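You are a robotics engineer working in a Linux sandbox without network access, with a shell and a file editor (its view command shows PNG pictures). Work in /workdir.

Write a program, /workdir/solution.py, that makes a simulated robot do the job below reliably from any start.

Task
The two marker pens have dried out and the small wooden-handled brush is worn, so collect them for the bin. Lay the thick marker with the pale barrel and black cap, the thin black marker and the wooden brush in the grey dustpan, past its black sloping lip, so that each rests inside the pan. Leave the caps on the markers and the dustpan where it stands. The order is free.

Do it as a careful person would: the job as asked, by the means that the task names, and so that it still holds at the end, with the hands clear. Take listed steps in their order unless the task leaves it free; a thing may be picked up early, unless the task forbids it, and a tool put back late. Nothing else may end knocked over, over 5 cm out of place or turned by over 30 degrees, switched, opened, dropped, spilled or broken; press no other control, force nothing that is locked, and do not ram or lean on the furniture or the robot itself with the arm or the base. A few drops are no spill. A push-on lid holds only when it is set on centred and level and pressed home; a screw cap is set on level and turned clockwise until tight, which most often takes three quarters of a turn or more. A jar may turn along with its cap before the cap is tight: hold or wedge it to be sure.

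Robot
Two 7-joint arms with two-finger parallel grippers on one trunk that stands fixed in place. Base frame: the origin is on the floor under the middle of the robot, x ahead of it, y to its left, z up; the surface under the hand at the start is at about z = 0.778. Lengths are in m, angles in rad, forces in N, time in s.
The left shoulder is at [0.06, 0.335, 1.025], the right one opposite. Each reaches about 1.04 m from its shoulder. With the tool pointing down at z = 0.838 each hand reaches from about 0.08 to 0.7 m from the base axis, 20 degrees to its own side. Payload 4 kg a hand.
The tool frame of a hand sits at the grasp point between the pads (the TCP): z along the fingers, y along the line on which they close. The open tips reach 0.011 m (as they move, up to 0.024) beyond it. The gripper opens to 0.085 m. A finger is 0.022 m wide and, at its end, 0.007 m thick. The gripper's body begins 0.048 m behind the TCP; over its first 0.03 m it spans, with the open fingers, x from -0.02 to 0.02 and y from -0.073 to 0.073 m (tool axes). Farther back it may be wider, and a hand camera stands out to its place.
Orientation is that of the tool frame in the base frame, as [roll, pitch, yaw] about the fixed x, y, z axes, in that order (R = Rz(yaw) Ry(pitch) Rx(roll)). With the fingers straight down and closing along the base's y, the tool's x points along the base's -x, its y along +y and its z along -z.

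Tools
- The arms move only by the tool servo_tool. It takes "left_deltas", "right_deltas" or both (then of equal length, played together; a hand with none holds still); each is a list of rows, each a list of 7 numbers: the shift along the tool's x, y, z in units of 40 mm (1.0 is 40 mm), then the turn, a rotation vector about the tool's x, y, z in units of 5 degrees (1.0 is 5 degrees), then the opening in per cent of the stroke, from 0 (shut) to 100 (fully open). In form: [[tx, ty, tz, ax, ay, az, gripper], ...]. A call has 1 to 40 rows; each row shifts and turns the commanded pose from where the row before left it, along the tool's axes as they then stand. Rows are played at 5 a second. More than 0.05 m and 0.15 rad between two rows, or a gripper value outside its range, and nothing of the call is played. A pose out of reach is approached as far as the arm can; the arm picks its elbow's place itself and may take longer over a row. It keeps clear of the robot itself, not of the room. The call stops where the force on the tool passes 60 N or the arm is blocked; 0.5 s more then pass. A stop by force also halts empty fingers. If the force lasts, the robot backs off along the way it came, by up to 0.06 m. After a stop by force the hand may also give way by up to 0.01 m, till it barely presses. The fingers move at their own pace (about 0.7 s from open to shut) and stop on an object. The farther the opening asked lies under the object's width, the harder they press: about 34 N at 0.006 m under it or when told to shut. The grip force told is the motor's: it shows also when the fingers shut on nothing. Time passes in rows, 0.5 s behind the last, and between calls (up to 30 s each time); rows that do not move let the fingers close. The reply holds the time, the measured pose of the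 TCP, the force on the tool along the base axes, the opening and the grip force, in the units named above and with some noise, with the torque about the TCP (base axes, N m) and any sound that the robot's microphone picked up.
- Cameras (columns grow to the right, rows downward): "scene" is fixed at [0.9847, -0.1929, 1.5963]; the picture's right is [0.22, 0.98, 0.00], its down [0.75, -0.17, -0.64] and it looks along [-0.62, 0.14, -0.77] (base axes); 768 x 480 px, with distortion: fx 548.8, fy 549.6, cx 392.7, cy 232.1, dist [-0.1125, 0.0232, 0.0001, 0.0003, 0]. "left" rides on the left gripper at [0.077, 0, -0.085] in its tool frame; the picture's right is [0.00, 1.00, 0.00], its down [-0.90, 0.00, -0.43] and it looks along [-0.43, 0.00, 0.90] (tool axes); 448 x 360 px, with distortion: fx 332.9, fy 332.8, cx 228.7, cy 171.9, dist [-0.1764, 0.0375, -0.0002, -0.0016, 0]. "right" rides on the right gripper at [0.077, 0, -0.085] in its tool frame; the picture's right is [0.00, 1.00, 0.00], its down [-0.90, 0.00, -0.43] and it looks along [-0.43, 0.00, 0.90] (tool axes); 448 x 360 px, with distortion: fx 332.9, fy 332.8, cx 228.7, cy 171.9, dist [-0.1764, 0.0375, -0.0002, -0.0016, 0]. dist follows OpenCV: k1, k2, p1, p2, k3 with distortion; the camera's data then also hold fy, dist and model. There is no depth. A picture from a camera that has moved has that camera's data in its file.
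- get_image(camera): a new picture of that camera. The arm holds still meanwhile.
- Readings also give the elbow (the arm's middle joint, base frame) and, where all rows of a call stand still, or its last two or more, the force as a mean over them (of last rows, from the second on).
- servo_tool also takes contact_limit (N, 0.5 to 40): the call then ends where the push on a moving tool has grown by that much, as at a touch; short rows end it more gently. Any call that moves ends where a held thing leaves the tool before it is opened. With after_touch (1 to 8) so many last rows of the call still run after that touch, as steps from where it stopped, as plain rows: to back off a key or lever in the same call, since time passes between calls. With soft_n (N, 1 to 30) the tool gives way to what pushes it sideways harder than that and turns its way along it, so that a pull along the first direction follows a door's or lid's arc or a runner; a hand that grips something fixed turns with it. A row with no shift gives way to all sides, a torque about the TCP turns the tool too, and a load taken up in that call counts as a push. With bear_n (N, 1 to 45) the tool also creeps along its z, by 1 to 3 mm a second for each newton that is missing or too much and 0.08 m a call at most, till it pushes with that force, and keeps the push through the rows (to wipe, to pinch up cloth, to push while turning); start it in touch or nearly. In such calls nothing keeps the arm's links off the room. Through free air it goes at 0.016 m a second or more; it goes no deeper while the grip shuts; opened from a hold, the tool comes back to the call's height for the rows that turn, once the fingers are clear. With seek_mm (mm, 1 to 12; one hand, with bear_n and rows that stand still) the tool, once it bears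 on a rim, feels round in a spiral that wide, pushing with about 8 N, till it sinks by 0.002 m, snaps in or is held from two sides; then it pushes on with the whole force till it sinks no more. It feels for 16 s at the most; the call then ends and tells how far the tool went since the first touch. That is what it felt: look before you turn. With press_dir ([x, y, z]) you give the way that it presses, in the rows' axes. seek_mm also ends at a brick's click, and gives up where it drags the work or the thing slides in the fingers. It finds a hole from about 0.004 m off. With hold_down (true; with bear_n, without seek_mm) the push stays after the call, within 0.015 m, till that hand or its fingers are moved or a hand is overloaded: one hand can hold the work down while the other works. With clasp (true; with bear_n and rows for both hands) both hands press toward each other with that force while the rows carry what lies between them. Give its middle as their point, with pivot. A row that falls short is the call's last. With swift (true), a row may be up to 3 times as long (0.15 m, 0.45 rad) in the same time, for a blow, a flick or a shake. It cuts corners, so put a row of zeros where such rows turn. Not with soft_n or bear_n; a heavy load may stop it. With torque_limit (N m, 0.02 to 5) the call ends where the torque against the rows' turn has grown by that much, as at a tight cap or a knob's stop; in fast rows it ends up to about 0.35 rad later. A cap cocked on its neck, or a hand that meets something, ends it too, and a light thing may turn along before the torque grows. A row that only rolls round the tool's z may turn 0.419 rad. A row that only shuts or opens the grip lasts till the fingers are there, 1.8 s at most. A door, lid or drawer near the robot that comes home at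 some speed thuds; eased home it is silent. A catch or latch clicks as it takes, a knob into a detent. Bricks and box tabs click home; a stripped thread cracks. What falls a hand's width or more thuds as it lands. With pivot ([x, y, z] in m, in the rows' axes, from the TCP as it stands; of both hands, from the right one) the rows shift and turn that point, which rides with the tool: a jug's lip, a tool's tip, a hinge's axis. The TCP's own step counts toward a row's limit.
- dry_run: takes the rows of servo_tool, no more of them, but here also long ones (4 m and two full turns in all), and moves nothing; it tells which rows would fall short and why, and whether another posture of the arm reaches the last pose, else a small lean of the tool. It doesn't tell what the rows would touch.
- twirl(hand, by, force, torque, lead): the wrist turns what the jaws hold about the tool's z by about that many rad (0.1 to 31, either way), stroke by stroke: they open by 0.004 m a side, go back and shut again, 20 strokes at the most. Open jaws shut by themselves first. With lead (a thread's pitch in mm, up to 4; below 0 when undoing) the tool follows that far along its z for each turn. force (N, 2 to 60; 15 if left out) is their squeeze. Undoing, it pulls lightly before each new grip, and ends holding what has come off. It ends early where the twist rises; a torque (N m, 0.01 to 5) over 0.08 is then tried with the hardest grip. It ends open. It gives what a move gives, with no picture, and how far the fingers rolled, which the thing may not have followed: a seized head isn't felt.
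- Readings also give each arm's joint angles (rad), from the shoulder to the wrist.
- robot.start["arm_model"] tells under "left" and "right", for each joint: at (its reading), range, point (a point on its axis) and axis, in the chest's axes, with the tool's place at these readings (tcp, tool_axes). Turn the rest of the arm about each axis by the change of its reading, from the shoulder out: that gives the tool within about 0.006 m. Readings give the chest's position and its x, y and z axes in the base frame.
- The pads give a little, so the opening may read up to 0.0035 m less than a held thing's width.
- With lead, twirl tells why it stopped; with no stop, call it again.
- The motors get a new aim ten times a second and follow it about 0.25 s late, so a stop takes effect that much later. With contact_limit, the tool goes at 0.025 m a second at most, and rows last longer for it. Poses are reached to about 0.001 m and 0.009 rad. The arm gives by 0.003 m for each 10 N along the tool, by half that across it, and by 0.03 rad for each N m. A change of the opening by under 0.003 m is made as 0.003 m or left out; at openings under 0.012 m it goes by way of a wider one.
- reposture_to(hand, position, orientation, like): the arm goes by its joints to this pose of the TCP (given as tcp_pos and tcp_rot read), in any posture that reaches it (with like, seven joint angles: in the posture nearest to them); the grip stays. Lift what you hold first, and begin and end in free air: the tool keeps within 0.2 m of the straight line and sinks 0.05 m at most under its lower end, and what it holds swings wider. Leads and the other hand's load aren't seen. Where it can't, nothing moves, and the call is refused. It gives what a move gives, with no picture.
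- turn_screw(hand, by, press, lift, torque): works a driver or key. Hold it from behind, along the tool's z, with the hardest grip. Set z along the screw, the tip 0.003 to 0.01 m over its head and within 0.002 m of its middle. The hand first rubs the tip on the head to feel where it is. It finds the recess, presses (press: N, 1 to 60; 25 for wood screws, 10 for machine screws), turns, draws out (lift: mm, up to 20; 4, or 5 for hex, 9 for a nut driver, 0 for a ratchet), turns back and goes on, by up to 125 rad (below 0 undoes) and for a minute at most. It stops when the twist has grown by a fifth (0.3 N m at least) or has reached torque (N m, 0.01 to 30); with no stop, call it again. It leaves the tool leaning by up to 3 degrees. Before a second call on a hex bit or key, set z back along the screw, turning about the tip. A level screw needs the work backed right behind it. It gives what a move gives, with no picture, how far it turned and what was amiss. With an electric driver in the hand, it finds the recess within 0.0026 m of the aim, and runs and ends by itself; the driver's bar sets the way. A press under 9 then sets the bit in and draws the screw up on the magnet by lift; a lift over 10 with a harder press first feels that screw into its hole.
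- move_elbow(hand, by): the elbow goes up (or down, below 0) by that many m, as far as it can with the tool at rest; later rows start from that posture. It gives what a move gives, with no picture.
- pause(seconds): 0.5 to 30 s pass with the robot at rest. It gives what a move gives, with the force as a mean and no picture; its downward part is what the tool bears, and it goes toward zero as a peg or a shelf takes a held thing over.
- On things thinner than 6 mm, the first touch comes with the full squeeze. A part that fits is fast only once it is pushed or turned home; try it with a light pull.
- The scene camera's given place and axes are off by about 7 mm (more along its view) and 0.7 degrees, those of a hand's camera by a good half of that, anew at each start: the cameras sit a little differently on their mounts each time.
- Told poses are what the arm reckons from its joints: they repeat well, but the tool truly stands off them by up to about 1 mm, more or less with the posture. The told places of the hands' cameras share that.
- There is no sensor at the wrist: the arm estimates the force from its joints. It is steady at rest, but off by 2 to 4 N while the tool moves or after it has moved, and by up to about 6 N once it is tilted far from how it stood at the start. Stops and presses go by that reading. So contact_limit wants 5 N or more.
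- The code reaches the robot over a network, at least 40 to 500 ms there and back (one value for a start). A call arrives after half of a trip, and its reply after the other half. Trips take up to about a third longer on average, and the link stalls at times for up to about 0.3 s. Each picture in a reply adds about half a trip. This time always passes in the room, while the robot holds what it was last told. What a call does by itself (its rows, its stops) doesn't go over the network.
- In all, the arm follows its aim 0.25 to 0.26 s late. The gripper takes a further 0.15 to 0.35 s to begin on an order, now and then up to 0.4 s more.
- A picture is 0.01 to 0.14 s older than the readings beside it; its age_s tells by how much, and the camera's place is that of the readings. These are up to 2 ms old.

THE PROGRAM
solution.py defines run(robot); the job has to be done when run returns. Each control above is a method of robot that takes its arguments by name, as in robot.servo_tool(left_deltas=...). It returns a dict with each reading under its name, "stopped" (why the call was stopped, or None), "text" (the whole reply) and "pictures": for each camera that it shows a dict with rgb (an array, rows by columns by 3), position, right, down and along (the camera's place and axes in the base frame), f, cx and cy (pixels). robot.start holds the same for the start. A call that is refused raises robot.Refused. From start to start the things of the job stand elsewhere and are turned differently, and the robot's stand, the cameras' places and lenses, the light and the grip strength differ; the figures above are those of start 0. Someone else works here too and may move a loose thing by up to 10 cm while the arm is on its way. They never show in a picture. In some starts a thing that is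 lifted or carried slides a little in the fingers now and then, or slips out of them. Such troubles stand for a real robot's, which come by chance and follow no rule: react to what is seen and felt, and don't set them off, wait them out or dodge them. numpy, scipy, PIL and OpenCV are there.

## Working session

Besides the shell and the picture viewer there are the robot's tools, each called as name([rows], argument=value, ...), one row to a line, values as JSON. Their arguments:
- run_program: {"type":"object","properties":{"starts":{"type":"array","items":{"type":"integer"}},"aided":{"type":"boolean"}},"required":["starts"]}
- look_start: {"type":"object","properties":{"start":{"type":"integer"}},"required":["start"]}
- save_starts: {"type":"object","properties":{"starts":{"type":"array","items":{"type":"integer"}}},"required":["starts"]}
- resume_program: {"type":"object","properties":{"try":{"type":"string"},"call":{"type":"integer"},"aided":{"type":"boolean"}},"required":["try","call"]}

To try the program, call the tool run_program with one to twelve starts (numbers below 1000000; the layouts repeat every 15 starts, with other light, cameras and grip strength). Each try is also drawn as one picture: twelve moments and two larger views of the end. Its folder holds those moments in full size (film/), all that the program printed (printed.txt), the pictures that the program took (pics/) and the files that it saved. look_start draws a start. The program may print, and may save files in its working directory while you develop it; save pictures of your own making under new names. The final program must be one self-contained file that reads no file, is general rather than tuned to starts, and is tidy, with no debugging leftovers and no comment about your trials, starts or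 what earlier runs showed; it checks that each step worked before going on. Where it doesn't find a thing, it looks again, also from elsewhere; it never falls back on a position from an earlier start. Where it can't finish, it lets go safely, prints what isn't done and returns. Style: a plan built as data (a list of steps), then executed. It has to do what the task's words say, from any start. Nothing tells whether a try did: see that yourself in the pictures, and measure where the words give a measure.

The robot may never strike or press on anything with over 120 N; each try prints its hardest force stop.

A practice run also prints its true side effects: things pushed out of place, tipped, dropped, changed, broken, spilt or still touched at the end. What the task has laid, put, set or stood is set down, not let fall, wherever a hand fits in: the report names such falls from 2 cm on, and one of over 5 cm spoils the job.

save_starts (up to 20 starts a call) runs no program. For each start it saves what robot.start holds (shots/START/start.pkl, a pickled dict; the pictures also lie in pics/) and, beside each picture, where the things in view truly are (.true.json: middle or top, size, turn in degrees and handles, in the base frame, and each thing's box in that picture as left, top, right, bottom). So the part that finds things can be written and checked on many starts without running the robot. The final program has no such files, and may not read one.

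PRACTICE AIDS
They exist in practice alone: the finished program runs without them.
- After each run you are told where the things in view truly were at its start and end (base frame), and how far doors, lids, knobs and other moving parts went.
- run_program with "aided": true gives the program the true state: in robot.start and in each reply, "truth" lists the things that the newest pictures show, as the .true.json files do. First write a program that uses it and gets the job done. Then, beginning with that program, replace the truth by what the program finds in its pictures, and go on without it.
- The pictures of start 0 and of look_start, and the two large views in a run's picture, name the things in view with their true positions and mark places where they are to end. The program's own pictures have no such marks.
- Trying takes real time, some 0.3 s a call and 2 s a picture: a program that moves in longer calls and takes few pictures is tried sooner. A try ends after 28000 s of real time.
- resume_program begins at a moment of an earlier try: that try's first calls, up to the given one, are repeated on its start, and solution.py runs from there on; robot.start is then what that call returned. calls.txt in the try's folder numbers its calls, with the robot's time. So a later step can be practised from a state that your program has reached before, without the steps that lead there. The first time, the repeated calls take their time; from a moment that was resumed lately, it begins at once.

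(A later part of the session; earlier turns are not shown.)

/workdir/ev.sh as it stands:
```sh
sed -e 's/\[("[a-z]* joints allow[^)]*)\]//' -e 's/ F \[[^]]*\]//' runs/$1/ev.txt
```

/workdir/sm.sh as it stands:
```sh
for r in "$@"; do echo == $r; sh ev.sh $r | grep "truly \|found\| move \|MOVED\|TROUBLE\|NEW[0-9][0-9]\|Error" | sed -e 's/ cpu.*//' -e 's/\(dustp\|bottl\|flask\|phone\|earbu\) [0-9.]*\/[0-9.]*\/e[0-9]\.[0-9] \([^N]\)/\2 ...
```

```bash
cd /workdir && cat src/d_planning.py src/e_arm.py
```

```text
# ---------------------------------------------------------------- choosing grips, places and ways

class Trouble(Exception):
    """A step that did not work, or cannot be made."""


# A tool's pose is x, y, z, roll, lean, yaw. With no roll and lean it points down; the lean tips
# the wrist toward the heading, away from the hand's camera.
SIDE = {"left": 1, "right": -1}
SHOULDER = {hand: np.array([0.06, side * 0.335, 1.025]) for hand, side in SIDE.items()}
STRETCH, BEND_LIMIT, TWIST_LIMIT = UPPER_ARM + FOREARM - 0.012, 1.95, 2.8
HOVER, CARRY, CRUISE = 0.05, 0.032, 0.13  # heights: before a grip, with a load, and with an empty hand
STRIDE, SAG = 0.018, 0.015  # the step of a way, and the room left under a load that may slide in the fingers
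PLAY, RELEASE = 0.012, 0.007  # how much wider than a thing the fingers open to take it, and to leave it
LANES = {THICK: -0.018, THIN: 0.013, BRUSH: 0.053}  # where the things are to lie across the pan


def tool_axes(pose):
    return rotation(pose[3], 0, pose[5]) @ rotation(0, np.pi + pose[4], 0)


def raised(pose, height):
    return pose + [0, 0, height, 0, 0, 0]


def placed(points, pose):
    return points @ tool_axes(pose).T + pose[:3]


def steps_between(a, b, shift=0.02, turn=0.1):
    return int(np.ceil(max(np.linalg.norm((b - a)[:3]) / shift, np.linalg.norm((b - a)[3:]) / turn)))


def wrist(hand, pose):
    """Where the wrist is, seen from the shoulder."""
    return placed(-WRIST_LENGTH * UP, pose) - SHOULDER[hand]


def high_elbow(reach):
    """Where the elbow is at its highest with the wrist there, both seen from the shoulder."""
    stretch = np.linalg.norm(reach, axis=-1, keepdims=True)
    across = UP - reach * reach[..., 2:] / stretch ** 2
    along = np.clip((stretch ** 2 + UPPER_ARM ** 2 - FOREARM ** 2) / (2 * stretch), 0, UPPER_ARM)
    return (along * reach / stretch
            + np.sqrt(UPPER_ARM ** 2 - along ** 2) * across / np.linalg.norm(across, axis=-1, keepdims=True))


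def overreach(reach, axes):
    """By about how far a wrist there, with the tool turned so, is beyond the arm; zero if it is not."""
    stretch = np.linalg.norm(reach, axis=-1)
    bend = np.arccos(np.clip((reach - high_elbow(reach)) @ axes[:, 2] / FOREARM, -1, 1))
    return np.max([0.27 - stretch, stretch - STRETCH, 0.1 * (bend - BEND_LIMIT)], axis=0, initial=0)


def twist(hand, pose):
    """About where the last joint stands with the elbow up, but for whole turns."""
    x, y, _ = wrist(hand, pose)
    return np.pi - SIDE[hand] * (pose[5] - np.arctan2(y, x))


def wound(hand, pose, joint=0.0):
    """The same pose, its yaw counted so that the last joint comes out nearest to this angle."""
    turns = np.round((twist(hand, pose) - joint) / (2 * np.pi))
    return pose + [0, 0, 0, 0, 0, SIDE[hand] * 2 * np.pi * turns]


def strain(hand, pose):
    """A cost for coming near the arm's limits; infinite beyond them."""
    stretch, turn = np.linalg.norm(wrist(hand, pose)), abs(wrap(twist(hand, pose)))
    if turn > TWIST_LIMIT or overreach(wrist(hand, pose), tool_axes(pose)):
        return np.inf
    return np.interp(stretch, [0.27, 0.35, STRETCH - 0.03, STRETCH], [3, 0, 0, 1.5]) + 2 * max(0, turn - 2.4)


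def hand_points(gap):
    """Points all over the fingers, and over the rest of the hand up to the wrist."""
    def surface(box, spacing):
        points = block(*(np.linspace(low, high, int((high - low) / spacing) + 2) for low, high in box))
        points = points[(points[:, :, None] == box).any(axis=(1, 2))]
        return np.vstack([points, points * [1, -1, 1]])

    boxes = hand_boxes(gap)
    neck = rod([(-z, 0.043 if z < 0.24 else 0.06) for z in np.arange(0.104, 0.36, 0.008)])[:, ::-1]
    return (np.vstack([surface(box, 0.006) for box in boxes[:2]]),
            np.vstack([surface(box, 0.011) for box in boxes[2:]] + [neck]))


class Room:
    """How high things stand over each spot of the table, and the same with ever wider margins round them."""
    CELL, LEVELS = 0.002, 16

    def __init__(self, world, without=None):
        self.size = np.ceil((AREA[1] - AREA[0]) / self.CELL).astype(int)
        skins = [np.zeros((0, 3))]
        for thing in world.others(without):
            skin = thing.shape.skin
            skins.append(thing.to_base(skin[skin[:, 2] > 0.008] if thing.shape is PAN else skin))
        heights = np.maximum(cv2.morphologyEx(self.heights(np.vstack(skins)), cv2.MORPH_CLOSE, np.ones((3, 3))),
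                             cv2.dilate(self.heights(world.clutter), np.ones((5, 5))))
        roofs = []
        for level in range(self.LEVELS):
            disc = np.hypot(*np.mgrid[-level:level + 1, -level:level + 1]) <= level + 0.3
            roofs.append(cv2.dilate(heights, disc.astype(np.uint8)) + 0.7 * level * self.CELL)
        self.roofs = np.reshape(roofs, (self.LEVELS, -1))

    def cells(self, points):
        indices = [((points[..., k] - AREA[0, k]) / self.CELL + 0.5).astype(int) for k in (0, 1)]
        return np.ravel_multi_index(indices, self.size, mode="clip")

    def heights(self, points):
        heights = np.zeros(self.size, np.float32)
        np.maximum.at(heights.reshape(-1), self.cells(points), points[:, 2])
        return heights

    def clearance(self, points, ample=0.03):
        """The widest margin that the points keep, up to an ample one; below zero if they meet something."""
        cells, heights = self.cells(points), points[:, 2]
        for level in range(round(ample / self.CELL), -1, -1):
            under = self.roofs[level][cells] > heights
            if not under.any():
                return level * self.CELL
            cells, heights = cells[under], heights[under]
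        return -self.CELL

    def least_heights(self, positions, offsets, margins):
        """How high each position must be for the points at these offsets from it to keep its margin."""
        offsets = offsets[offsets[:, 2] <= max(self.roofs.max() - positions[..., 2].min(), offsets[:, 2].min())]
        levels = np.clip(margins / self.CELL + 0.01, 0, self.LEVELS - 1).astype(int)
        shifts = np.round(offsets[:, :2] / self.CELL).astype(int) @ [self.size[1], 1]
        roofs = self.roofs.take((levels * self.size.prod() + self.cells(positions))[..., None] + shifts, mode="clip")
        return (roofs - offsets[:, 2].astype(np.float32)).max(axis=-1) * (margins >= 0)

    def squeeze(self, points, least, ample):
        """A cost for coming near things; infinite with less than the least clearance."""
        clearance = self.clearance(points, ample)
        return np.inf if clearance < least - 1e-6 else 12 * max(0.0, 1 - clearance / ample) ** 2


@dataclass(frozen=True)
class Grip:
    """How the hand stands to a thing that it holds."""
    along: float
    beside: float
    width: float
    flip: float
    lean: float
    roll: float

    def pose_for(self, thing):
        """The tool's pose for the thing lying there: the fingertips just clear what it lies on."""
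        lean = self.lean + thing.pose[4] * np.cos(self.flip)
        pose = np.array([0, 0, 0, self.roll, lean, thing.pose[5] + self.flip])
        tips = thing.to_base([self.along, 0, 0]) + self.beside * heading(thing.pose[5] + np.pi / 2)
        pose[:3] = tips - fingertip(self.width) * tool_axes(pose)[:, 2]
        underside = tips[2] - thing.rest_height
        return raised(pose, underside + thing.shape.spare - lowest(pose, self.width))

    def carried(self, thing, pose):
        """Where the thing is when the tool has taken it to this pose."""
        grasp = self.pose_for(thing)
        turn = tool_axes(pose) @ tool_axes(grasp).T
        return thing_at(thing.shape, pose[:3] + turn @ (thing.position - grasp[:3]), turn @ thing.axes)

    def in_hand(self, thing, points):
        """These points of the base frame in that of the tool that has just taken the thing."""
        grasp = self.pose_for(thing)
        return (points - grasp[:3]) @ tool_axes(grasp)

    def load(self, thing):
        """Points all over the held thing, in the tool's frame."""
        return self.in_hand(thing, thing.to_base(np.vstack([thing.shape.corners, thing.shape.skin[::3]])))


def lowest(pose, gap):
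    """The height of the fingers' lowest corner."""
    return pose[2] - abs(tool_axes(pose)[2]) @ [0.011, gap / 2 + 0.007, fingertip(gap)]


def grips_on(thing, room):
    """The grips with room for the hand, each with its cost."""
    skin = thing.shape.skin @ rotation(thing.pose[3], 0, 0).T
    found = []
    for rank, along in enumerate(thing.shape.grips):
        across = skin[abs(skin[:, 0] - along) < 0.011, 1]
        width, beside = np.ptp(across), (across.min() + across.max()) / 2
        fingers, body = hand_points(width + PLAY)
        for flip, lean, roll in np.radians(block((0, 180), range(-24, 31, 6), range(-16, 17, 4))):
            grip = Grip(along, beside, width, flip, lean, roll)
            pose = grip.pose_for(thing)
            cost = 0.3 * rank + (8 if lean > 0 else 16) * lean ** 2 + 150 * roll ** 2 + 3000 * roll ** 4
            cost += room.squeeze(placed(body, pose), 0.004, 0.02)
            if cost < np.inf:
                found.append((cost + room.squeeze(placed(fingers, pose), -1, 0.006), grip))
    return found


def places_in_pan(thing, world):
    """Where the thing could lie on the pan's floor, with costs: best in its own lane."""
    pan, shape, roll = world.things[PAN], thing.shape, thing.pose[3]
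    found = []
    for yaw in np.radians(range(0, 360, 15)):
        corners = shape.corners @ rotation(roll, 0, yaw).T
        low, high = corners.min(axis=0), corners.max(axis=0)
        for x, y in itertools.product(np.arange(-0.033, 0.07, 0.002), np.arange(-0.075, 0.08, 0.015)):
            if -0.064 < x + low[0] and x + high[0] < PAN_LIP - 0.011 and max(-y - low[1], y + high[1]) < 0.098:
                position = pan.to_base([x, y, PAN_FLOOR - low[2]])
                cost = 400 * (abs(x - LANES[shape]) + 0.04 * abs(np.cos(yaw))) + 30 * abs(y)
                found.append((cost, Thing(shape, np.r_[position, roll, 0, pan.pose[5] + yaw])))
    return sorted(found, key=lambda pair: pair[0])


def places_on_table(thing, world):
    """Bare spots of the table that both hands reach, with costs."""
    shape, roll = thing.shape, thing.pose[3]
    found = []
    for x, y, yaw in block(np.arange(0.34, 0.61, 0.02), np.arange(-0.2, 0.21, 0.02), np.radians(range(0, 360, 30))):
        place = Thing(shape, np.array([x, y, world.table + shape.rest_height(roll), roll, 0, yaw]))
        axis = place.to_base(block(np.linspace(-0.08, 0.08, 9), [0], [0]))
        bare = pick(world.bare, (axis[:, :2] - AREA[0]) / world.CELL).min()
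        stretch = np.hypot(x - 0.06, abs(y) + 0.335)
        if bare > 0.02 and stretch < 0.68 and all(world.floor_under(point) == world.table for point in axis):
            found.append((100 * max(0, 0.08 - bare) + 50 * max(0, stretch - 0.62), place))
    return sorted(found, key=lambda pair: pair[0])


def best_place(hand, grip, thing, places, room, bound=np.inf):
    """The cheapest of these places that the hand can lay the thing on: (cost, place or None)."""
    needs = ((hand_points(grip.width)[0], 0, 0.004), (grip.load(thing), 0.004, 0.012),
             (hand_points(grip.width + RELEASE)[1], 0.004, 0.008))
    start = wound(hand, grip.pose_for(thing))
    best = None
    for cost, place in places:
        if cost >= bound:
            break
        pose = wound(hand, grip.pose_for(place))
        cost += strain(hand, raised(pose, 0.07)) + 0.3 * abs(pose[5] - start[5])
        for points, least, ample in needs:
            if cost < bound:
                cost += room.squeeze(placed(points, pose), least, ample)
        if cost < bound:
            bound, best = cost, place
    return bound, best


@dataclass
class Move:
    """Which hand takes a thing and how, and whether into the pan or to where the other hand can take it."""
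    hand: str
    grip: Grip
    thing: Thing
    places: callable


def choose_move(thing, world, missed):
    """The best way to take a thing and lay it down; grips like those that have missed it come last."""
    room = Room(world, thing.shape)
    grips = [(cost + 6 * sum(abs(grip.along - other.along) < 0.02 for other in missed), grip)
             for cost, grip in grips_on(thing, room)]
    bound, best = np.inf, None
    for places, detour in ((places_in_pan, 0), (places_on_table, 30)):
        listed = places(thing, world) if detour < bound else []
        for hand in SIDE:
            options = [(cost + strain(hand, raised(grip.pose_for(thing), HOVER)), grip) for cost, grip in grips]
            if places is places_on_table and hand != ("left" if thing.position[1] > 0 else "right"):
                continue
            for cost, grip in sorted(options, key=lambda pair: pair[0])[:12]:
                cost += detour + (1.5 if hand == "right" else 0)
                if cost < bound:
                    more, place = best_place(hand, grip, thing, listed, room, bound - cost)
                    if place:
                        bound, best = cost + more, Move(hand, grip, thing, places)
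    if best is None:
        raise Trouble(f"no clear way to take the {thing.shape.name}")
    return best


def ticks(a, b, low, high):
    """Evenly spread values that include a and b, and go on beyond them within these bounds."""
    beyond = np.arange(STRIDE, 0.3, STRIDE)
    outer = np.r_[min(a, b) - beyond, max(a, b) + beyond]
    return np.unique(np.r_[np.linspace(a, b, int(abs(b - a) / STRIDE) + 2), outer[(low < outer) & (outer < high)]])


def cheapest_chain(costs, first, last):
    """The indices of neighbouring cells that lead from the first to the last at the least cost and length."""
    lengths = np.linalg.norm(np.mgrid[-1:2, -1:2, -1:2], axis=0)
    costs = np.pad(costs, 1, constant_values=np.inf)
    to_go, before = np.full(costs.shape, 1e9), None
    to_go[tuple(last + 1)] = 0
    while not np.array_equal(to_go, before):
        to_go, before = np.minimum(to_go, costs + grey_erosion(to_go, structure=-lengths)), to_go
    lengths[1, 1, 1] = np.inf
    chain = [first]
    while (chain[-1] != last).any():
        around = to_go[tuple(slice(k, k + 3) for k in chain[-1])] + lengths
        chain.append(chain[-1] + np.unravel_index(np.argmin(around), around.shape) - 1)
    return tuple(np.transpose(chain))


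def find_way(hand, start, goal, points, room, margin, height=0.0, toll=None):
    """Poses from start to goal, as short and as low as the margin round these points allows.

    The way is sought among the spots of the table and the stages of the tool's turn. Near its ends
    the margin shrinks to what they leave; between them the tool keeps at least this height.
    """
    goal = wound(hand, goal)
    xs, ys = (ticks(start[k], goal[k], *AREA[:, k] + [0.06, -0.06]) for k in (0, 1))
    stages = np.linspace(start, goal, steps_between(start, np.r_[start[:2], goal[2:]]) + 1)
    poses = np.tile(stages[:, None, None], (1, len(xs), len(ys), 1))
    poses[..., 0], poses[..., 1] = np.meshgrid(xs, ys, indexing="ij")
    for end in (start, goal):
        apart = np.linalg.norm((poses - end) * [1, 1, 0, 0.1, 0.1, 0.1], axis=-1)
        margin = np.minimum(margin, room.clearance(placed(points, end)) - 2 * room.CELL + 0.3 * apart)
        height = np.minimum(height, end[2] + 1.5 * apart)
    poses[..., 2] = np.maximum(poses[..., 2], height)
    costs, floors = np.zeros((2, *margin.shape))
    for stage, layer, margins, cost, floor in zip(stages, poses, margin, costs, floors):
        floor += room.least_heights(layer[..., :3], points @ tool_axes(stage).T, margins)
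        lifts = np.maximum(floor - layer[..., 2], 0)
        layer[..., 2] += lifts
        cost += 5000 * overreach(wrist(hand, stage) + (layer - stage)[..., :3], tool_axes(stage))
        cost += np.interp(lifts, [0, 0.01, 0.02, 0.3], [0, 0.3, 2, 25])
        if toll:
            cost += toll(layer[..., :3], tool_axes(stage))
    first, last = (np.array([k, np.searchsorted(xs, end[0]), np.searchsorted(ys, end[1])])
                   for k, end in ((0, start), (len(stages) - 1, goal)))
    chain = cheapest_chain(costs, first, last)
    way = poses[chain]
    apart = abs(np.subtract.outer(*[np.arange(len(way))] * 2))
    way[:, 2] = np.maximum(way[:, 2], (floors[chain] - 0.025 * np.maximum(apart - 1, 0)).max(axis=1))
    return [*way, goal]


# ---------------------------------------------------------------- moving

class Arm:
    """One arm; the readings of both are shared and kept up to date."""

    def __init__(self, robot, hand, readings):
        self.robot, self.hand, self.readings = robot, hand, readings
        self.opening = min(self.gap, STROKE)

    @property
    def gap(self):
        return self.readings[self.hand + "_grip_width"]

    @property
    def holding(self):
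        return self.opening == 0 and self.gap > 0.004

    @property
    def pose(self):
        axes = rotation(*self.readings[self.hand + "_tcp_rot"]) @ rotation(0, np.pi, 0)
        yaw, roll, lean = Rotation.from_matrix(axes).as_euler("ZXY")
        pose = np.r_[self.readings[self.hand + "_tcp_pos"], roll, lean, yaw]
        return wound(self.hand, pose, self.readings[self.hand + "_joint angles"][6])

    def play(self, way, step=0.03, rest=1, **limits):
        """Move through these poses in rows of at most this step; returns why the arm stopped, if it did."""
        rows, last = [], self.pose
        for pose in way:
            between = np.linspace(last, pose, steps_between(last, pose, step, 0.11) + 1)
            for a, b in zip(between, between[1:]):
                turn = Rotation.from_matrix(tool_axes(a).T @ tool_axes(b)).as_rotvec(degrees=True)
                rows.append([*(b - a)[:3] @ tool_axes(a) / 0.04, *turn / 5])
            last = pose
        rows = [[*map(float, row), float(100 * (self.opening / STROKE))] for row in rows + [[0] * 6] * rest]
        for first in range(0, len(rows), 40):
            reply = self.robot.servo_tool(**{self.hand + "_deltas": rows[first:first + 40]}, **limits)
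            self.readings.update(reply)
            if reply["stopped"]:
                return reply["stopped"]
        return None

    def follow(self, way, step=0.03):
        """Move through free air, and make sure that the tool got there."""
        for _ in range(2):
            stopped = self.play(way, step)
            if stopped:
                raise Trouble(stopped)
            self.keep_elbow_up()
            apart = [steps_between(self.pose, pose, 0.003, 0.03) for pose in way]
            if apart[-1] <= 1:
                return
            way = way[np.argmin(apart):]
        raise Trouble(f"the {self.hand} arm fell short")

    def note(self, reply):
        self.readings.update(reply)
        if reply["stopped"]:
            raise Trouble(reply["stopped"])

    def keep_elbow_up(self):
        """An elbow that has swung down would meet the trunk or the things on the table."""
        sunk = (SHOULDER[self.hand] + high_elbow(wrist(self.hand, self.pose)) - self.readings[self.hand + "_elbow"])[2]
        if sunk > 0.07:
            self.note(self.robot.move_elbow(hand=self.hand, by=float(sunk)))

    def straighten(self):
        """Bring the arm into its usual posture, elbow up, if it is far from it; the tool keeps its pose."""
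        usual = [0.0, 0.35, -0.5, 1.4, 0.15, 1.5, float(wrap(twist(self.hand, self.pose)))]
        joints = self.readings[self.hand + "_joint angles"]
        if joints[1] < 0 or abs(np.subtract(joints, usual)).max() > 1.4:
            self.note(self.robot.reposture_to(hand=self.hand, position=self.readings[self.hand + "_tcp_pos"],
                                              orientation=self.readings[self.hand + "_tcp_rot"], like=usual))

    def rise(self, height, step=0.01):
        self.follow([raised(self.pose, height)], step)

    def feel_down(self, pose):
        """Creep toward this pose; returns whether something stopped the tool."""
        return bool(self.play([pose], step=0.0015, rest=0, contact_limit=6))

    def open(self, opening):
        self.opening = min(opening, STROKE)
        self.play([], rest=4)
```

```bash
cd /workdir && sh ev.sh 017_start133 | awk '$1>=75 && $1<=135' | grep -v "^ *[0-9.]* *servo" | cut -c1-220
```

```text
  85.7   truly thick [ 69 -15  12] 79 p-1
  85.7   found dustp/e1.7 bottl/e1.4 flask/e1.2 phone/e2.1 earbu/e0.9 brush/e1.6 thin /e3.4 thick/e3.5 table 0.7726 0.773
  85.7 REACH thick marker call 37
 107.3    look scene #40 dustp 0.87/1.0/e2.2 bottl 0.82/1.0/e2.1 flask 0.81/1.0/e0.7 phone 1.00/0.9/e2.0 earbu 1.00/1.0/e1.3 brush 1.00/1.0/e1.7 thin  0.95/1.0/e3.4 thick 0.87/1.0/e4.3 cpu 0.1
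 110.8    look scene #42 dustp 0.97/0.8/e2.1 bottl 0.82/1.0/e1.9 flask 0.80/1.0/e0.6 phone 1.00/0.9/e2.0 earbu 1.00/1.0/e1.6 brush 1.00/1.0/e1.7 thin  0.94/1.0/e3.6 thick 0.88/0.7/e13.1 NEW8 cpu 0.4
 110.8    look left #43 thick 0.88/1.0/e3.3 NEW8 cpu 0.1
 116.5    look scene #46 dustp 0.97/0.8/e2.2 bottl 0.82/1.0/e1.8 flask 0.80/1.0/e0.5 phone 1.00/0.9/e2.0 earbu 1.00/1.0/e1.6 brush 1.00/1.0/e1.6 thin  0.95/1.0/e3.7 thick 0.89/0.7/e13.1 NEW8 cpu 0.4
 121.7    look scene #49 dustp 0.96/0.8/e2.4 bottl 0.82/1.0/e1.8 flask 0.80/1.0/e0.4 phone 1.00/0.9/e2.0 earbu 1.00/1.0/e1.6 brush 1.00/1.0/e1.7 thin  0.94/1.0/e3.8 thick 0.89/0.7/e10.8 cpu 0.1
 121.7    look left #50 thick 0.88/1.0/e3.2 NEW8 cpu 0.1
 127.0    look scene #53 dustp 0.96/0.8/e2.4 bottl 0.82/1.0/e1.7 flask 0.80/1.0/e0.4 phone 1.00/0.9/e1.9 earbu 1.00/1.0/e1.5 brush 1.00/1.0/e1.7 thin  0.94/1.0/e3.8 thick 0.88/0.7/e13.2 NEW8 cpu 0.4
 132.1    look scene #56 dustp 0.96/0.8/e2.6 bottl 0.83/1.0/e1.7 flask 0.80/1.0/e0.4 phone 1.00/0.9/e1.9 earbu 1.00/1.0/e1.6 brush 1.00/1.0/e1.7 thin  0.94/1.0/e3.8 thick 0.89/0.7/e10.8 cpu 0.1
 132.1    look left #57 thick 0.87/1.0/e3.4 NEW8 cpu 0.1
 132.1   TROUBLE reach things round the thick marker keep moving
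 132.1 FREE_HAND call 58
```

```bash
cd /workdir && sh ev.sh 017_start128 | awk '$1>=150 && $1<=195' | grep -v "^ *[0-9.]* *servo" | sed -e 's/\(dustp\|bottl\|flask\|phone\|earbu\|brush\|thin \) [0-9.]*\/[0-9.]*\/e[0-9]\.[0-9] \([^N]\)/\2/g' -e 's/\(dustp\|bottl\|flask\|phone\|earbu\|brush\|thin \) [0-9.]*\/[0-9.]*\/e[0-9]\.[0-9] \([^N]\)/\2/g' | cut -c1-200; echo; sh sm.sh 017_start128 | awk '$1>=195' | cut -c1-200
```

```text
 151.7   truly thick [ 75 -52  14] -57 p-3
 151.7   found dustp/e1.1 bottl/e0.8 flask/e1.4 phone/e1.7 earbu/e1.0 brush/e1.3 thin /e3.6 thick/e0.7 table 0.7808 0.781
 151.7 REACH thick marker call 60
 176.0    look scene #63 phone 1.00/1.0/e1.4 thick 0.99/0.8/e9.1 NEW10 cpu 0.1
 180.3    look scene #66 phone 1.00/1.0/e1.5 thick 1.00/0.8/e11.1 cpu 0.1
 180.3    look left #67 thick 0.89/0.8/e2.6 NEW13 cpu 0.1
 185.1    look scene #70 phone 1.00/1.0/e1.5 thick 0.98/0.7/e11.4 NEW14 cpu 0.4
 189.7    look scene #73 phone 1.00/1.0/e1.5 thick 1.00/0.8/e11.1 cpu 0.2
 189.7    look left #74 thick 0.90/0.8/e3.6 NEW14 cpu 0.1
 194.5    look scene #77 phone 1.00/1.0/e1.5 thick 0.99/0.7/e10.3 NEW13 cpu 0.5
 194.5   TROUBLE reach things round the thick marker keep moving
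 194.5 FREE_HAND call 78

== 017_start128
 218.8   truly thick [ 75 -52  14] -57 p-3
 218.8   found dustp/e1.3 bottl/e0.7 flask/e1.2 phone/e1.7 earbu/e1.0 brush/e1.4 thin /e3.4 thick/e1.0 table 0.7806 0.781
 241.6   move left places_in_pan along -0.058 w 0.0091 [ 0.  0. -8.] clear [28.0, 12.0]
 259.8    MOVED thin marker [ 0.702  0.305  0.818 -3.595 -0.04 ] [ 0.64   0.263  0.808  2.374 -0.02 ]
 259.8   TROUBLE carry TEST DROP
 282.7   truly thin  [-197 -402   27] -49 p-1
 282.7   found dustp/e1.5 bottl/e0.3 flask/e1.3 phone/e1.5 earbu/e1.0 brush/e1.6 thick/e1.4 thin /e1.5 table 0.7803 0.781
 305.0   move left places_in_pan along 0.046 w 0.0120 [0. 0. 0.] clear [16.0, 20.0]
 322.3    MOVED thin marker [ 0.641  0.263  0.841  2.374 -0.02 ] [ 0.534  0.079  0.786 -3.91  -0.   ]
 322.3   TROUBLE carry TEST DROP
 344.6   truly thin  [ -76 -228    5] -49 p-0
 344.6   found dustp/e1.2 bottl/e1.3 flask/e1.4 phone/e1.7 earbu/e1.0 brush/e1.4 thin /e1.9 thick/e1.0 table 0.7803 0.781
 367.3   move left places_in_pan along 0.0 w 0.0092 [0. 0. 0.] clear [30.0, 18.000000000000004]
 409.6    look scene #158 phone 1.00/1.0/e1.6 brush 1.00/1.0/e0.8 thin  1.00/1.0/e1.5 thick 1.00/1.0/e7.4 NEW11
 415.6   move left places_in_pan along 0.018 w 0.0314 [180.   0.   0.] clear [30.0, 30.0]
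 438.8    MOVED thin marker [ 0.464 -0.141  0.79  -4.643 -0.   ] [ 0.459 -0.142  0.79   1.431 -0.   ]
 438.8    MOVED brush [ 0.427 -0.031  0.86  -1.501  0.   ] [ 0.511 -0.15   0.798 -1.606  3.142]
 438.8   TROUBLE carry TEST DROP
 508.6   truly brush [-32  -1  17] 83 p180
 508.6   found dustp/e1.9 bottl/e0.4 flask/e1.0 phone/e1.5 earbu/e1.0 brush/e2.4 thin /e2.1 table 0.7804 0.781
 547.6   move left places_in_pan along 0.06 w 0.0314 [0. 0. 8.] clear [4.0, 8.0]
 568.0    MOVED thin marker [ 0.459 -0.142  0.79   1.431 -0.   ] [ 0.45  -0.14   0.79   1.536 -0.   ]
 568.0    MOVED brush [ 0.511 -0.15   0.831 -1.606  3.124] [ 0.475 -0.146  0.805 -2.129  2.985]
 568.0   TROUBLE carry TEST DROP
 638.2   truly brush [ 3 -8 24] 53 p171
 638.2   found dustp/e1.9 bottl/e0.7 flask/e1.2 phone/e1.4 earbu/e0.9 brush/e3.6 thin /e1.8 table 0.7805 0.781
 676.2   move left places_in_pan along 0.018 w 0.0314 [ 0.  6. -4.] clear [6.0, 26.000000000000004]
 689.5    MOVED thin marker [ 0.45  -0.14   0.79   1.536 -0.   ] [ 0.456 -0.142  0.79   1.466 -0.   ]
 711.0    MOVED brush [ 0.417 -0.146  0.802  1.658  3.054] [ 0.418 -0.145  0.799  1.658  3.142]
 713.3   TROUBLE reach the thick marker is nowhere to be seen
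 783.1   truly brush [ 60 -14  18] -90 p180
 783.1   found dustp/e1.9 bottl/e0.6 flask/e1.1 phone/e1.4 earbu/e0.9 brush/e1.8 thin /e2.7 table 0.7802 0.781
 783.1   TROUBLE reach the thick marker is nowhere to be seen
 868.6   truly brush [ 60 -14  18] -90 p180
 868.6   found dustp/e1.8 bottl/e1.8 flask/e1.0 phone/e1.4 earbu/e1.0 brush/e1.7 thin /e2.7 table 0.7802 0.781
 868.6   TROUBLE reach the thick marker is nowhere to be seen
 951.7   truly brush [ 60 -14  18] -90 p180
 951.7   found dustp/e1.7 bottl/e0.5 flask/e0.9 phone/e1.5 earbu/e0.9 brush/e2.0 thin /e2.6 table 0.7802 0.781
```

```bash
cd /workdir && ls runs/017_start134; ls runs | tail -16 | tr '\n' ' '; sh ev.sh 017_start134 | awk '$1>=40 && $1<=230' | grep -v "look" | sed -e 's/ q \[[^]]*\]//' | cut -c1-170
```

```text
calls.txt
ev.txt
film
film.png
log.pkl
looks.pkl
pics
printed.txt
solution.py
015_start103 016_start120 016_start121 016_start122 016_start123 016_start124 016_start125 016_start126 016_start127 017_start128 017_start129 017_start130 017_start131 017_start132 017_start133 017_start134   42.4      servo l 21 [0.6947, 0.1223, 0.8008] g 0.0256 0.1 stopped in row 19 (left hand): the force on the tool changed by as much as was asked; the commanded  
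  43.5      servo l 2 [0.6949, 0.1221, 0.8017] g 0.0256 0.1  
  45.6      servo l 4 [0.6949, 0.1222, 0.8018] g 0.0144 38.7  
  45.6       held [-3.  0. 17.] pitch -2 height 7
  45.6   table (np.float64(0.7770561851394573), 0.0007)
  45.6 LIFT thick marker call 22
  47.7      servo l 7 [0.6947, 0.1221, 0.8334] g 0.0144 38.1  
  47.7       held [-3. -0. 16.] pitch -1 height 39
  47.7 CARRY thick marker call 23
  51.5      servo l 13 [0.5416, -0.0512, 0.8366] g 0.0144 39.2  
  51.5       held [-3. -0. 17.] pitch -1 height 42
  55.5      servo l 3 [0.4901, -0.1715, 0.8792] g 0.0224 0.1 TEST DROP 
  55.5    MOVED thick marker [ 0.544 -0.05   0.82   0.663 -0.02 ] [ 0.501 -0.109  0.812  0.971  0.373]
  55.5   TROUBLE carry TEST DROP
  55.5 FREE_HAND call 26
  62.2      servo l 29 [0.4684, 0.2981, 1.1622] g 0.0224 0.2  
  63.3      servo l 2 [0.4697, 0.3, 1.1597] g 0.0224 0.1  
  63.3 SURVEY call 28
  64.4      servo l 2 [0.4706, 0.2998, 1.16] g 0.0224 0.0  
  66.7      servo l 4 [0.4706, 0.2998, 1.16] g 0.0851 0.0  
  72.8      servo r 24 [0.3988, -0.2198, 1.1403] g 0.0851 0.0  
  76.4      servo l 11 [0.4392, 0.1204, 1.1197] g 0.0851 0.0  
  80.6      servo l 15 [0.5906, 0.1293, 1.0897] g 0.0851 0.1  
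  80.6   truly thick [-123   59   34] 135 p21
  80.6   found dustp/e1.6 bottl/e1.3 flask/e1.4 phone/e1.2 earbu/e0.7 brush/e1.5 thin /e1.8 thick/e2.2 table 0.7767 0.778
  80.6 REACH thick marker call 38
  96.8      servo r 24 [0.3616, -0.6203, 1.1489] g 0.0851 0.1  
  99.1      servo l 4 [0.5906, 0.1293, 1.0901] g 0.0253 0.0  
 103.0      servo l 15 [0.4957, -0.1137, 0.8836] g 0.0253 0.1  
 105.4      move_ l 0 [0.4961, -0.1129, 0.8845] g 0.0253 0.1  
 105.4   move left places_in_pan along -0.015 w 0.0132 [0. 0. 0.] clear [10.0, 20.0]
 105.4 GRIP thick marker call 44
 107.9      servo l 4 [0.4981, -0.1127, 0.8591] g 0.0253 0.0  
 109.4      servo l 2 [0.4981, -0.1125, 0.8566] g 0.0253 0.0  
 113.7      servo l 18 [0.4983, -0.1126, 0.829] g 0.0253 0.1  
 115.8      servo l 4 [0.4983, -0.1125, 0.8289] g 0.0141 38.8  
 115.8       held [-9. -1. 13.] pitch 22 height 35
 115.8   table (np.float64(0.7770561851394573), 0.0007)
 115.8 LIFT thick marker call 49
 117.9      servo l 7 [0.4985, -0.1124, 0.8607] g 0.0141 38.7  
 117.9       held [-10.   0.  14.] pitch 21 height 66
 117.9 CARRY thick marker call 50
 122.3      servo l 3 [0.4465, -0.227, 0.8366] g 0.0224 0.2 TEST DROP 
 122.3    MOVED thick marker [ 0.501 -0.109  0.844  0.971  0.373] [ 0.461 -0.208  0.789  0.209 -0.   ]
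 122.3   TROUBLE carry TEST DROP
 122.3 FREE_HAND call 51
 129.7      servo l 32 [0.4695, 0.3, 1.1606] g 0.0224 0.0  
 129.7 SURVEY call 52
 131.0      servo l 2 [0.4709, 0.2994, 1.1591] g 0.0224 0.1  
 133.3      servo l 4 [0.4709, 0.2993, 1.1591] g 0.0851 0.0  
 139.2      servo r 24 [0.3992, -0.2202, 1.1409] g 0.0851 0.1  
 142.8      servo l 11 [0.4394, 0.119, 1.12] g 0.0851 0.0  
 146.9      servo l 15 [0.5904, 0.1305, 1.0904] g 0.0851 0.2  
 146.9   truly thick [-33   1  11] 91 p-0
 146.9   found dustp/e1.2 bottl/e2.0 flask/e2.0 phone/e1.6 earbu/e1.2 brush/e1.0 thin /e2.0 thick/e1.6 table 0.7764 0.778
 146.9 REACH thick marker call 62
 162.8      servo l 29 [0.3589, 0.6202, 1.1492] g 0.0851 0.1  
 165.1      servo r 4 [0.3992, -0.2202, 1.1407] g 0.025 0.1  
 169.0      servo r 15 [0.3994, -0.2197, 0.9992] g 0.025 0.0  
 173.4      servo r 16 [0.456, -0.2134, 0.8572] g 0.025 0.1  
 173.4   move right places_in_pan along -0.005 w 0.0133 [180.   0. -12.] clear [6.0, 4.0]
 173.4 GRIP thick marker call 69
 176.0      servo r 4 [0.4544, -0.2141, 0.8316] g 0.025 0.0  
 177.5      servo r 2 [0.4549, -0.2137, 0.8296] g 0.025 0.2  
 181.7      servo r 22 [0.4559, -0.2134, 0.8075] g 0.025 0.1 stopped in row 17 (right hand): the force on the tool changed by as much as was asked; the commanded 
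 183.5      servo r 4 [0.456, -0.2134, 0.8075] g 0.0179 0.0  
 184.7      servo r 2 [0.4561, -0.2133, 0.8098] g 0.0179 0.1  
 186.4      servo r 9 [0.4553, -0.2136, 0.8071] g 0.0179 0.1 stopped in row 5 (right hand): the force on the tool changed by as much as was asked; the commanded  
 187.5      servo r 2 [0.4555, -0.2134, 0.8082] g 0.0179 0.0  
 189.4      servo r 4 [0.4555, -0.2135, 0.8082] g 0.0144 39.3  
 189.4       held [ 6.  1. 20.] pitch -0 height 11
 189.4   table (np.float64(0.7770561851394573), 0.0007)
 189.4 LIFT thick marker call 78
 191.5      servo r 7 [0.4558, -0.2136, 0.84] g 0.0144 39.1  
 191.5       held [ 6.  1. 20.] pitch -0 height 42
 191.5 CARRY thick marker call 79
 192.8      servo r 2 [0.4569, -0.228, 0.838] g 0.0144 38.5  
 192.8       held [ 6.  0. 20.] pitch 1 height 40
 192.8 SET_DOWN thick marker call 82
 198.9      servo r 28 [0.4575, -0.2282, 0.8087] g 0.0144 39.0 stopped in row 23 (right hand): the force on the tool changed by as much as was asked; the commanded 
 198.9       held [ 6.  0. 20.] pitch -0 height 11
 200.9      servo r 4 [0.4575, -0.2282, 0.8087] g 0.0221 0.1  
 203.2      servo r 8 [0.4576, -0.2285, 0.8742] g 0.0221 0.0  
 203.2 CONFIRM thick marker call 85
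 203.2   lies [-0.019 -0.001  0.012] 90.0
 203.2 REACH thin marker call 86
 210.7      servo r 29 [0.3592, -0.6194, 1.1512] g 0.0218 0.1  
 213.2      servo l 4 [0.3586, 0.6191, 1.1492] g 0.0208 0.0  
 216.3      servo l 11 [0.4842, 0.4457, 1.1494] g 0.0208 0.1  
 220.8      servo l 17 [0.6646, 0.2541, 1.0505] g 0.0208 0.1  
 225.2      servo l 15 [0.7364, 0.1676, 0.853] g 0.0208 0.0  
 225.2   move left places_in_pan along -0.058 w 0.0091 [ 0.  0. -8.] clear [30.0, 14.0]
 225.2 GRIP thin marker call 95
 227.7      servo l 4 [0.7344, 0.1684, 0.8278] g 0.0208 0.1  
 229.3      servo l 2 [0.7348, 0.1688, 0.8248] g 0.0208 0.0  
```

```bash
cd /workdir && cat src/a_shapes.py
```

```text
"""Lay the thick marker, the thin marker and the wooden brush in the dustpan.

The things are found by fitting simple solid models to the edges in the pictures; the same fit
corrects the cameras' mounts and gives the table's height. Grips, places and ways are chosen for
their clearance from everything seen. The plan's steps are listed at the end of the file.
"""
import itertools
from collections import Counter
from dataclasses import dataclass, field, replace
from functools import cached_property, lru_cache

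import cv2
import numpy as np
from scipy.ndimage import grey_erosion
from scipy.spatial import ConvexHull
from scipy.spatial.transform import Rotation

UP = np.array([0.0, 0.0, 1.0])


def wrap(angle):
    return (angle + np.pi) % (2 * np.pi) - np.pi


def heading(yaw):
    return np.array([np.cos(yaw), np.sin(yaw), 0.0])


def rotation(roll, pitch, yaw):
    (cr, cp, cy), (sr, sp, sy) = np.cos([roll, pitch, yaw]), np.sin([roll, pitch, yaw])
    return np.array([[cy * cp, cy * sp * sr - sy * cr, cy * sp * cr + sy * sr],
                     [sy * cp, sy * sp * sr + cy * cr, sy * sp * cr - cy * sr],
                     [-sp, cp * sr, cp * cr]])


# ---------------------------------------------------------------- what the things look like

# Colours are kept as lightness, warmth and greenness, relative to the white of the table.
OPPONENT = np.array([[1 / 3, 1 / 3, 1 / 3], [1, 0, -1], [-0.5, 1, -0.5]], np.float32)
TABLE, WHITE, BLACK, GREY, RUBBER, PALE, NAVY, WOOD, GREEN, PINK = np.array(
    [[0.82, 0, 0], [0.99, 0, 0], [0.19, 0, 0], [0.45, 0, 0], [0.22, 0, 0], [0.72, -0.05, -0.013],
     [0.25, -0.05, -0.018], [0.58, 0.31, 0.01], [0.43, 0.25, 0.18], [0.54, 0.15, -0.06]])
STEADINESS = np.array([1, 8, 30])  # shade and glare change hue less than lightness
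BLUENESS = (0, -3.5, -18)  # both markers' barrels are bluish, whatever they lie on


def block(xs, ys, zs):
    return np.array(list(itertools.product(xs, ys, zs)))


def slab(outline, zs):
    """A prism whose outline is given as (x, half width) pairs."""
    return np.array([(x, side * y, z) for x, y in outline for side in (-1, 1) for z in zs])


def rod(stations):
    """A round body along x, given as (x, radius) pairs."""
    turns = np.linspace(0, 2 * np.pi, 16, endpoint=False)
    return np.array([(x, r * np.cos(a), r * np.sin(a)) for x, r in stations for a in turns])


def tile(half_x, half_y, corner, zs):
    """A prism whose outline is a rectangle with round corners."""
    return slab([(end * (half_x - corner + corner * np.cos(a)), half_y - corner + corner * np.sin(a))
                 for end in (-1, 1) for a in np.linspace(0, np.pi / 2, 4)], zs)


def strip(*spans, beside=0.0):
    """Points that cover these spans of x, on the axis or beside it."""
    return block(np.concatenate([np.arange(*span, 0.002) for span in spans]), beside + np.linspace(-3e-3, 3e-3, 5), [0])


@dataclass(eq=False, repr=False)
class Shape:
    """A kind of thing: convex parts as (corners, colour), and how it is searched for and held."""
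    name: str
    parts: list
    planes: tuple = ()         # heights over the table at which its outline is searched for
    cell: float = 0.0          # the search's grid
    period: float = 2 * np.pi  # the turn after which it looks the same
    key: tuple = (1, 0, 0)     # the mix of colour channels in which it stands out
    rolls: tuple = (0.0,)      # the ways it can lie
    barrel: tuple = ()         # by how much a marker's barrel is lighter than its ends: least and most, as logarithms
    grips: tuple = ()          # places along it for the fingers, the best first
    hover: float = 0.025       # how far over the grip the hand takes its last look
    spare: float = 0.0006      # how far the fingertips stay over its underside

    @cached_property
    def corners(self):
        return np.vstack([corners for corners, _ in self.parts])

    @cached_property
    def skin(self):
        """Points about 4 mm apart all over the surface."""
        points = []
        for corners, _ in self.parts:
            for a, b, c in corners[ConvexHull(corners).simplices]:
                u, v = np.meshgrid(*(np.linspace(0, 1, int(np.linalg.norm(e - a) / 0.003) + 2) for e in (b, c)))
                inside = u + v <= 1.0001
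                points.append(a + np.outer(u[inside], b - a) + np.outer(v[inside], c - a))
        points = np.vstack(points)
        return points[np.unique(np.round(points / 0.004), axis=0, return_index=True)[1]]

    def rest_height(self, roll):
        return -(self.corners @ rotation(roll, 0, 0)[2]).min()


# The pan's x runs from the handle to the lip; its origin lies under the middle of its floor.
PAN_BACK, PAN_LIP, PAN_SIDE, PAN_FLOOR = -0.078, 0.089, 0.12, 0.0035
PAN_WALL = [(-0.0805, 0), (-0.0805, 0.0525), (-0.028, 0.0525), (0.126, 0.006), (0.126, 0)]
PAN = Shape("dustpan", [
    (block((-0.0805, PAN_LIP), (-0.1225, 0.1225), (0, 0.0025)), GREY),
    (np.vstack([block((PAN_LIP, 0.1335), (-0.1225, 0.1225), (0, 0.001)),
                block((0.092,), (-0.1225, 0.1225), (0.0075,))]), RUBBER),
    (block((-0.0805, PAN_BACK), (-0.1225, 0.1225), (0, 0.0525)), GREY),
    (block((PAN_BACK, -0.067), (-0.1, 0.1), (0.045, 0.051)), GREY),
    *[(np.array([(x, side * y, z) for x, z in PAN_WALL for y in (PAN_SIDE, 0.1225)]), GREY) for side in (-1, 1)],
    (rod([(-0.129, 0.004), (-0.12, 0.0105), (-0.05, 0.0125), (0, 0.0115)]) @ rotation(0, 0.118, 0).T
     + [-0.0805, 0, 0.04], GREY)], planes=(0.015,), cell=0.008, key=(1, -1.2, 0))
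TAIL, BARREL, COLLAR, CAP = (-0.066, -0.057), (-0.05, 0.008), (-0.05, -0.037), (0.026, 0.062)  # along a marker
THICK = Shape("thick marker", [
    (rod([(-0.0695, 0.0062), (-0.051, 0.007)]), BLACK),
    (rod([(-0.051, 0.0069), (0.019, 0.0069)]), PALE),
    (rod([(0.019, 0.0083), (0.055, 0.0083), (0.069, 0.007)]), BLACK)],
    planes=(0.01,), cell=0.003, key=BLUENESS, barrel=(0.95, 1.6),
    grips=(-0.005, -0.015, -0.025, -0.035, -0.045, 0.035, 0.045, -0.058, 0.058))
THIN = Shape("thin marker", [
    (rod([(-0.07, 0.0046), (-0.0525, 0.0047)]), BLACK),
    (rod([(-0.0525, 0.0047), (0.02, 0.005)]), NAVY),
    (rod([(0.02, 0.006), (0.058, 0.006), (0.07, 0.005)]), BLACK)],
    planes=(0.008,), cell=0.003, key=BLUENESS, barrel=(0.2, 0.8),
    grips=(0.0, -0.012, -0.024, -0.036, -0.048, 0.034, 0.046, -0.058, 0.058))
BRUSH = Shape("brush", [
    (slab([(-0.08, 0.007), (-0.077, 0.0095), (-0.016, 0.0078)], (0.0045, 0.013)), WOOD),
    (slab([(-0.016, 0.0078), (0.004, 0.0157), (0.068, 0.0157), (0.076, 0.0115), (0.08, 0.004)],
          (0.0045, 0.013)), WOOD),
    (block((0.006, 0.072), (-0.0125, 0.0125), (-0.014, 0.0045)), BLACK)],
    planes=(0.02,), cell=0.004, key=(0, 1, 0), rolls=(0.0, np.pi, np.pi / 2, -np.pi / 2),
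    grips=(0.018, 0.03, 0.005, 0.045, 0.06), hover=0.038, spare=0.003)
PHONE = Shape("phone", [(tile(0.083, 0.0395, 0.011, (0, 0.0095)), TABLE),
                        (tile(0.08, 0.0372, 0.009, (0.009, 0.0102)), BLACK)], planes=(0.009,), cell=0.005, period=np.pi)
CASE = Shape("earbud case", [(tile(0.026, 0.023, 0.0115, (0, 0.018)), TABLE),
                             (tile(0.0245, 0.0215, 0.0115, (0.018, 0.0223)), WHITE)],
             planes=(0.02,), cell=0.003, period=np.pi, key=(3, 0, 0))
BOTTLE = Shape("bottle", [(rod([(0, 0.028), (0.179, 0.0287)])[:, ::-1], GREEN)],
               planes=(0.01, 0.05, 0.09, 0.13, 0.17), cell=0.007, period=0, key=(0, 0, 2))
FLASK = Shape("flask", [(rod([(0, 0.0315), (0.231, 0.0315)])[:, ::-1], PINK)],
              planes=(0.01, 0.06, 0.11, 0.16, 0.22), cell=0.007, period=0, key=(0, 0.3, -4))
WANTED = (THICK, THIN, BRUSH)
TALL = (BOTTLE, FLASK)
LOOKALIKES = ((PAN,), (BOTTLE,), (FLASK,), (PHONE,), (CASE,), (BRUSH,), (THICK, THIN))


@dataclass(eq=False)
class Thing:
    """A shape at one place: its pose is x, y, z, roll, pitch, yaw."""
    shape: Shape
    pose: np.ndarray
    sightings: list = field(default_factory=list)

    @property
    def position(self):
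        return self.pose[:3]

    @property
    def axes(self):
        return rotation(*self.pose[3:])

    @property
    def rest_height(self):
        return self.shape.rest_height(self.pose[3])

    def to_base(self, points):
        return np.asarray(points) @ self.axes.T + self.position

    def to_own(self, points):
        return (points - self.position) @ self.axes

    def offset_from(self, other):
        """How far its points lie from those of the same shape elsewhere, at the most."""
        period = self.shape.period
        turn = abs((self.pose[5] - other.pose[5] + period / 2) % period - period / 2) if period else 0
        if self.shape is CASE:
            turn = 0
        return np.linalg.norm((self.position - other.position)[:2]) + turn * min(self.shape.corners[:, 0].max(), 0.08)

    def lies_along(self, other):
        """Whether it would take up the same room as another long thing."""
        return (abs(other.to_own(self.to_base([[-0.03, 0, 0], [0.03, 0, 0]])))[:, :2] < [0.11, 0.006]).all()


def thing_at(shape, position, axes):
    return Thing(shape, np.r_[position, Rotation.from_matrix(axes).as_euler("xyz")])


# ---------------------------------------------------------------- the shape of a hand

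STROKE = 0.085
WRIST_LENGTH, UPPER_ARM, FOREARM = 0.3095, 0.421, 0.3143


def fingertip(gap):
    """How far the fingers reach beyond the TCP; they swing on links as they open."""
    return 0.0242 - 0.0575 + np.sqrt(0.0575 ** 2 - (gap / 2 - 0.005) ** 2)


def hand_boxes(gap):
    """The hand as x, y and z ranges in tool axes, each mirrored in y. The first two are the finger."""
    y, z = gap / 2, fingertip(gap)
    return np.array([
        [(-0.011, 0.011), (y, y + 0.007), (z - 0.0375, z)],
        [(-0.008, 0.008), (y, y + 0.0135), (z - 0.04, z - 0.005)],
        [(-0.014, 0.014), (y, y + 0.031), (z - 0.055, z - 0.039)],
        [(-0.02, 0.02), (0, y / 2 + 0.053), (z - 0.075, z - 0.053)],
        [(-0.02, 0.02), (0, 0.067 + 0.14 * y), (-0.104, z - 0.072)],
        [(-0.055, -0.03), (0, 0.017), (-0.122, -0.085)],
        [(0.03, 0.098), (0, 0.014), (-0.127, -0.083)],
        [(0.03, 0.073), (0, 0.047), (-0.167, -0.14)]])


def mirrored(boxes):
    return [block(xs, side * ys, zs) for xs, ys, zs in boxes for side in (-1, 1)]


def finger_shapes(gap):
    """The two pads, and the links behind them, as the hand's own camera sees them."""
    pad = tile(0.019, 0.011, 0.005, (gap / 2, gap / 2 + 0.0065))[:, [1, 2, 0]] + [0, 0, fingertip(gap) - 0.019]
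    return (Shape("pads", [(pad * [1, side, 1], BLACK) for side in (-1, 1)]),
            Shape("links", [(corners, BLACK) for corners in mirrored(hand_boxes(gap)[1:3])]))
```

```bash
cd /workdir && sed -n 76,84p runs/017_start134/calls.txt | cut -c1-160; cat > solution.py <<'EOF'
import numpy as np
from scipy.spatial.transform import Rotation
def run(robot):
    R=Rotation.from_euler('xyz',robot.start['right_tcp_rot']).as_matrix()
    def go(d,n,g=0,**k):
        r=robot.servo_tool(right_deltas=[[*map(float,np.array(d)@R/.04/n),0,0,0,g]]*n,**k); print(r['right_tcp_pos'],r['right_grip_width'],r['stopped'])
    go([0,0,.06],8)
    go([0.0015,-0.0145,0],2)
    go([0,0,-.04],8)
    go([0,0,-.03],20,contact_limit=6)
    go([0,0,0],4,26)
    go([0,0,.15],12,26)
EOF
```

```text
76 184.7 s servo_tool
77 186.4 s servo_tool
78 187.5 s servo_tool
79 189.4 s servo_tool
80 191.5 s servo_tool
81 192.8 s servo_tool
82 193.0 s get_image
83 193.4 s get_image
84 198.9 s servo_tool
```

resume_program(try="017_start134", call=79, aided=true)

```text
start 134: the program ran to its end; ended at 204 s after 6 calls; force stops 0; side effects: marker thick was dropped, not set down; thick marker was let fall 7 cm into its place; picture: runs/018_start134/film.png
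truly, at the start (base frame, m): thick marker middle [0.695, 0.12, 0.785], turned 8.0 degrees; dustpan top [0.466, -0.241, 0.783], turned -79.0 degrees; thin marker middle [0.693, 0.199, 0.783], turned -122.0 degrees; suede brush middle [0.489, 0.081, 0.792], turned -155.0 degrees; flask cap middle [0.688, 0.336, 0.982], turned -89.0 degrees; bottle cap middle [0.706, 0.242, 0.95], turned -89.0 degrees; mobile phone middle [0.537, 0.209, 0.783], turned -73.0 degrees; vacuum flask middle [0.688, 0.336, 0.875], turned -89.0 degrees; drinking bottle middle [0.706, 0.242, 0.864], turned -89.0 degrees; thin marker cap middle [0.65, 0.226, 0.785], turned -122.0 degrees; earbud case lid middle [0.643, 0.15, 0.796], turned to -0.0 degrees (shut 0.0, open 105.0); dustpan middle [0.458, -0.204, 0.81], turned -79.0 degrees; earbud case middle [0.643, 0.15, 0.784], turned -89.0 degrees; thick marker cap middle [0.688, 0.169, 0.787], turned 8.0 degrees; peanut middle [0.787, 0.286, 0.784], turned 50.0 degrees; peanut middle [0.788, 0.225, 0.784], turned -59.0 degrees
truly, at the end (base frame, m): thick marker middle [0.458, -0.224, 0.789], turned 102.0 degrees; dustpan top [0.466, -0.241, 0.783], turned -79.0 degrees; thin marker middle [0.693, 0.199, 0.783], turned -122.0 degrees; suede brush middle [0.489, 0.081, 0.792], turned -155.0 degrees; dustpan middle [0.458, -0.204, 0.81], turned -79.0 degrees; thick marker cap middle [0.506, -0.213, 0.789], turned 102.0 degrees; single boot upper from beside the row middle [0.764, -0.049, 0.831]; tie cord middle [0.687, -0.5, 0.771]; top boot upper from the left pile of two middle [0.535, -0.614, 0.853]; bottom boot upper from the left pile of two middle [0.536, -0.614, 0.844]; innermost boot upper from the row middle [0.863, -0.366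, 0.822]
truly, parts that move: earbud case lid turns from 0 (shut) to 105 (open) degrees: -0 at the start, -0 to -0 on the way, -0 at the end
[0.4555, -0.2128, 0.8681] 0.0144 None
[0.4575, -0.2284, 0.8675] 0.0144 None
[0.4573, -0.2284, 0.8268] 0.0144 None
[0.4577, -0.2283, 0.8086] 0.0144 stopped in row 16 (right hand): the force on the tool changed by as much as was asked; the commanded pose now lies on the row's line, as far along as the tool got
[0.4577, -0.2282, 0.8086] 0.0227 None
[0.4575, -0.228, 0.9583] 0.0227 None
```

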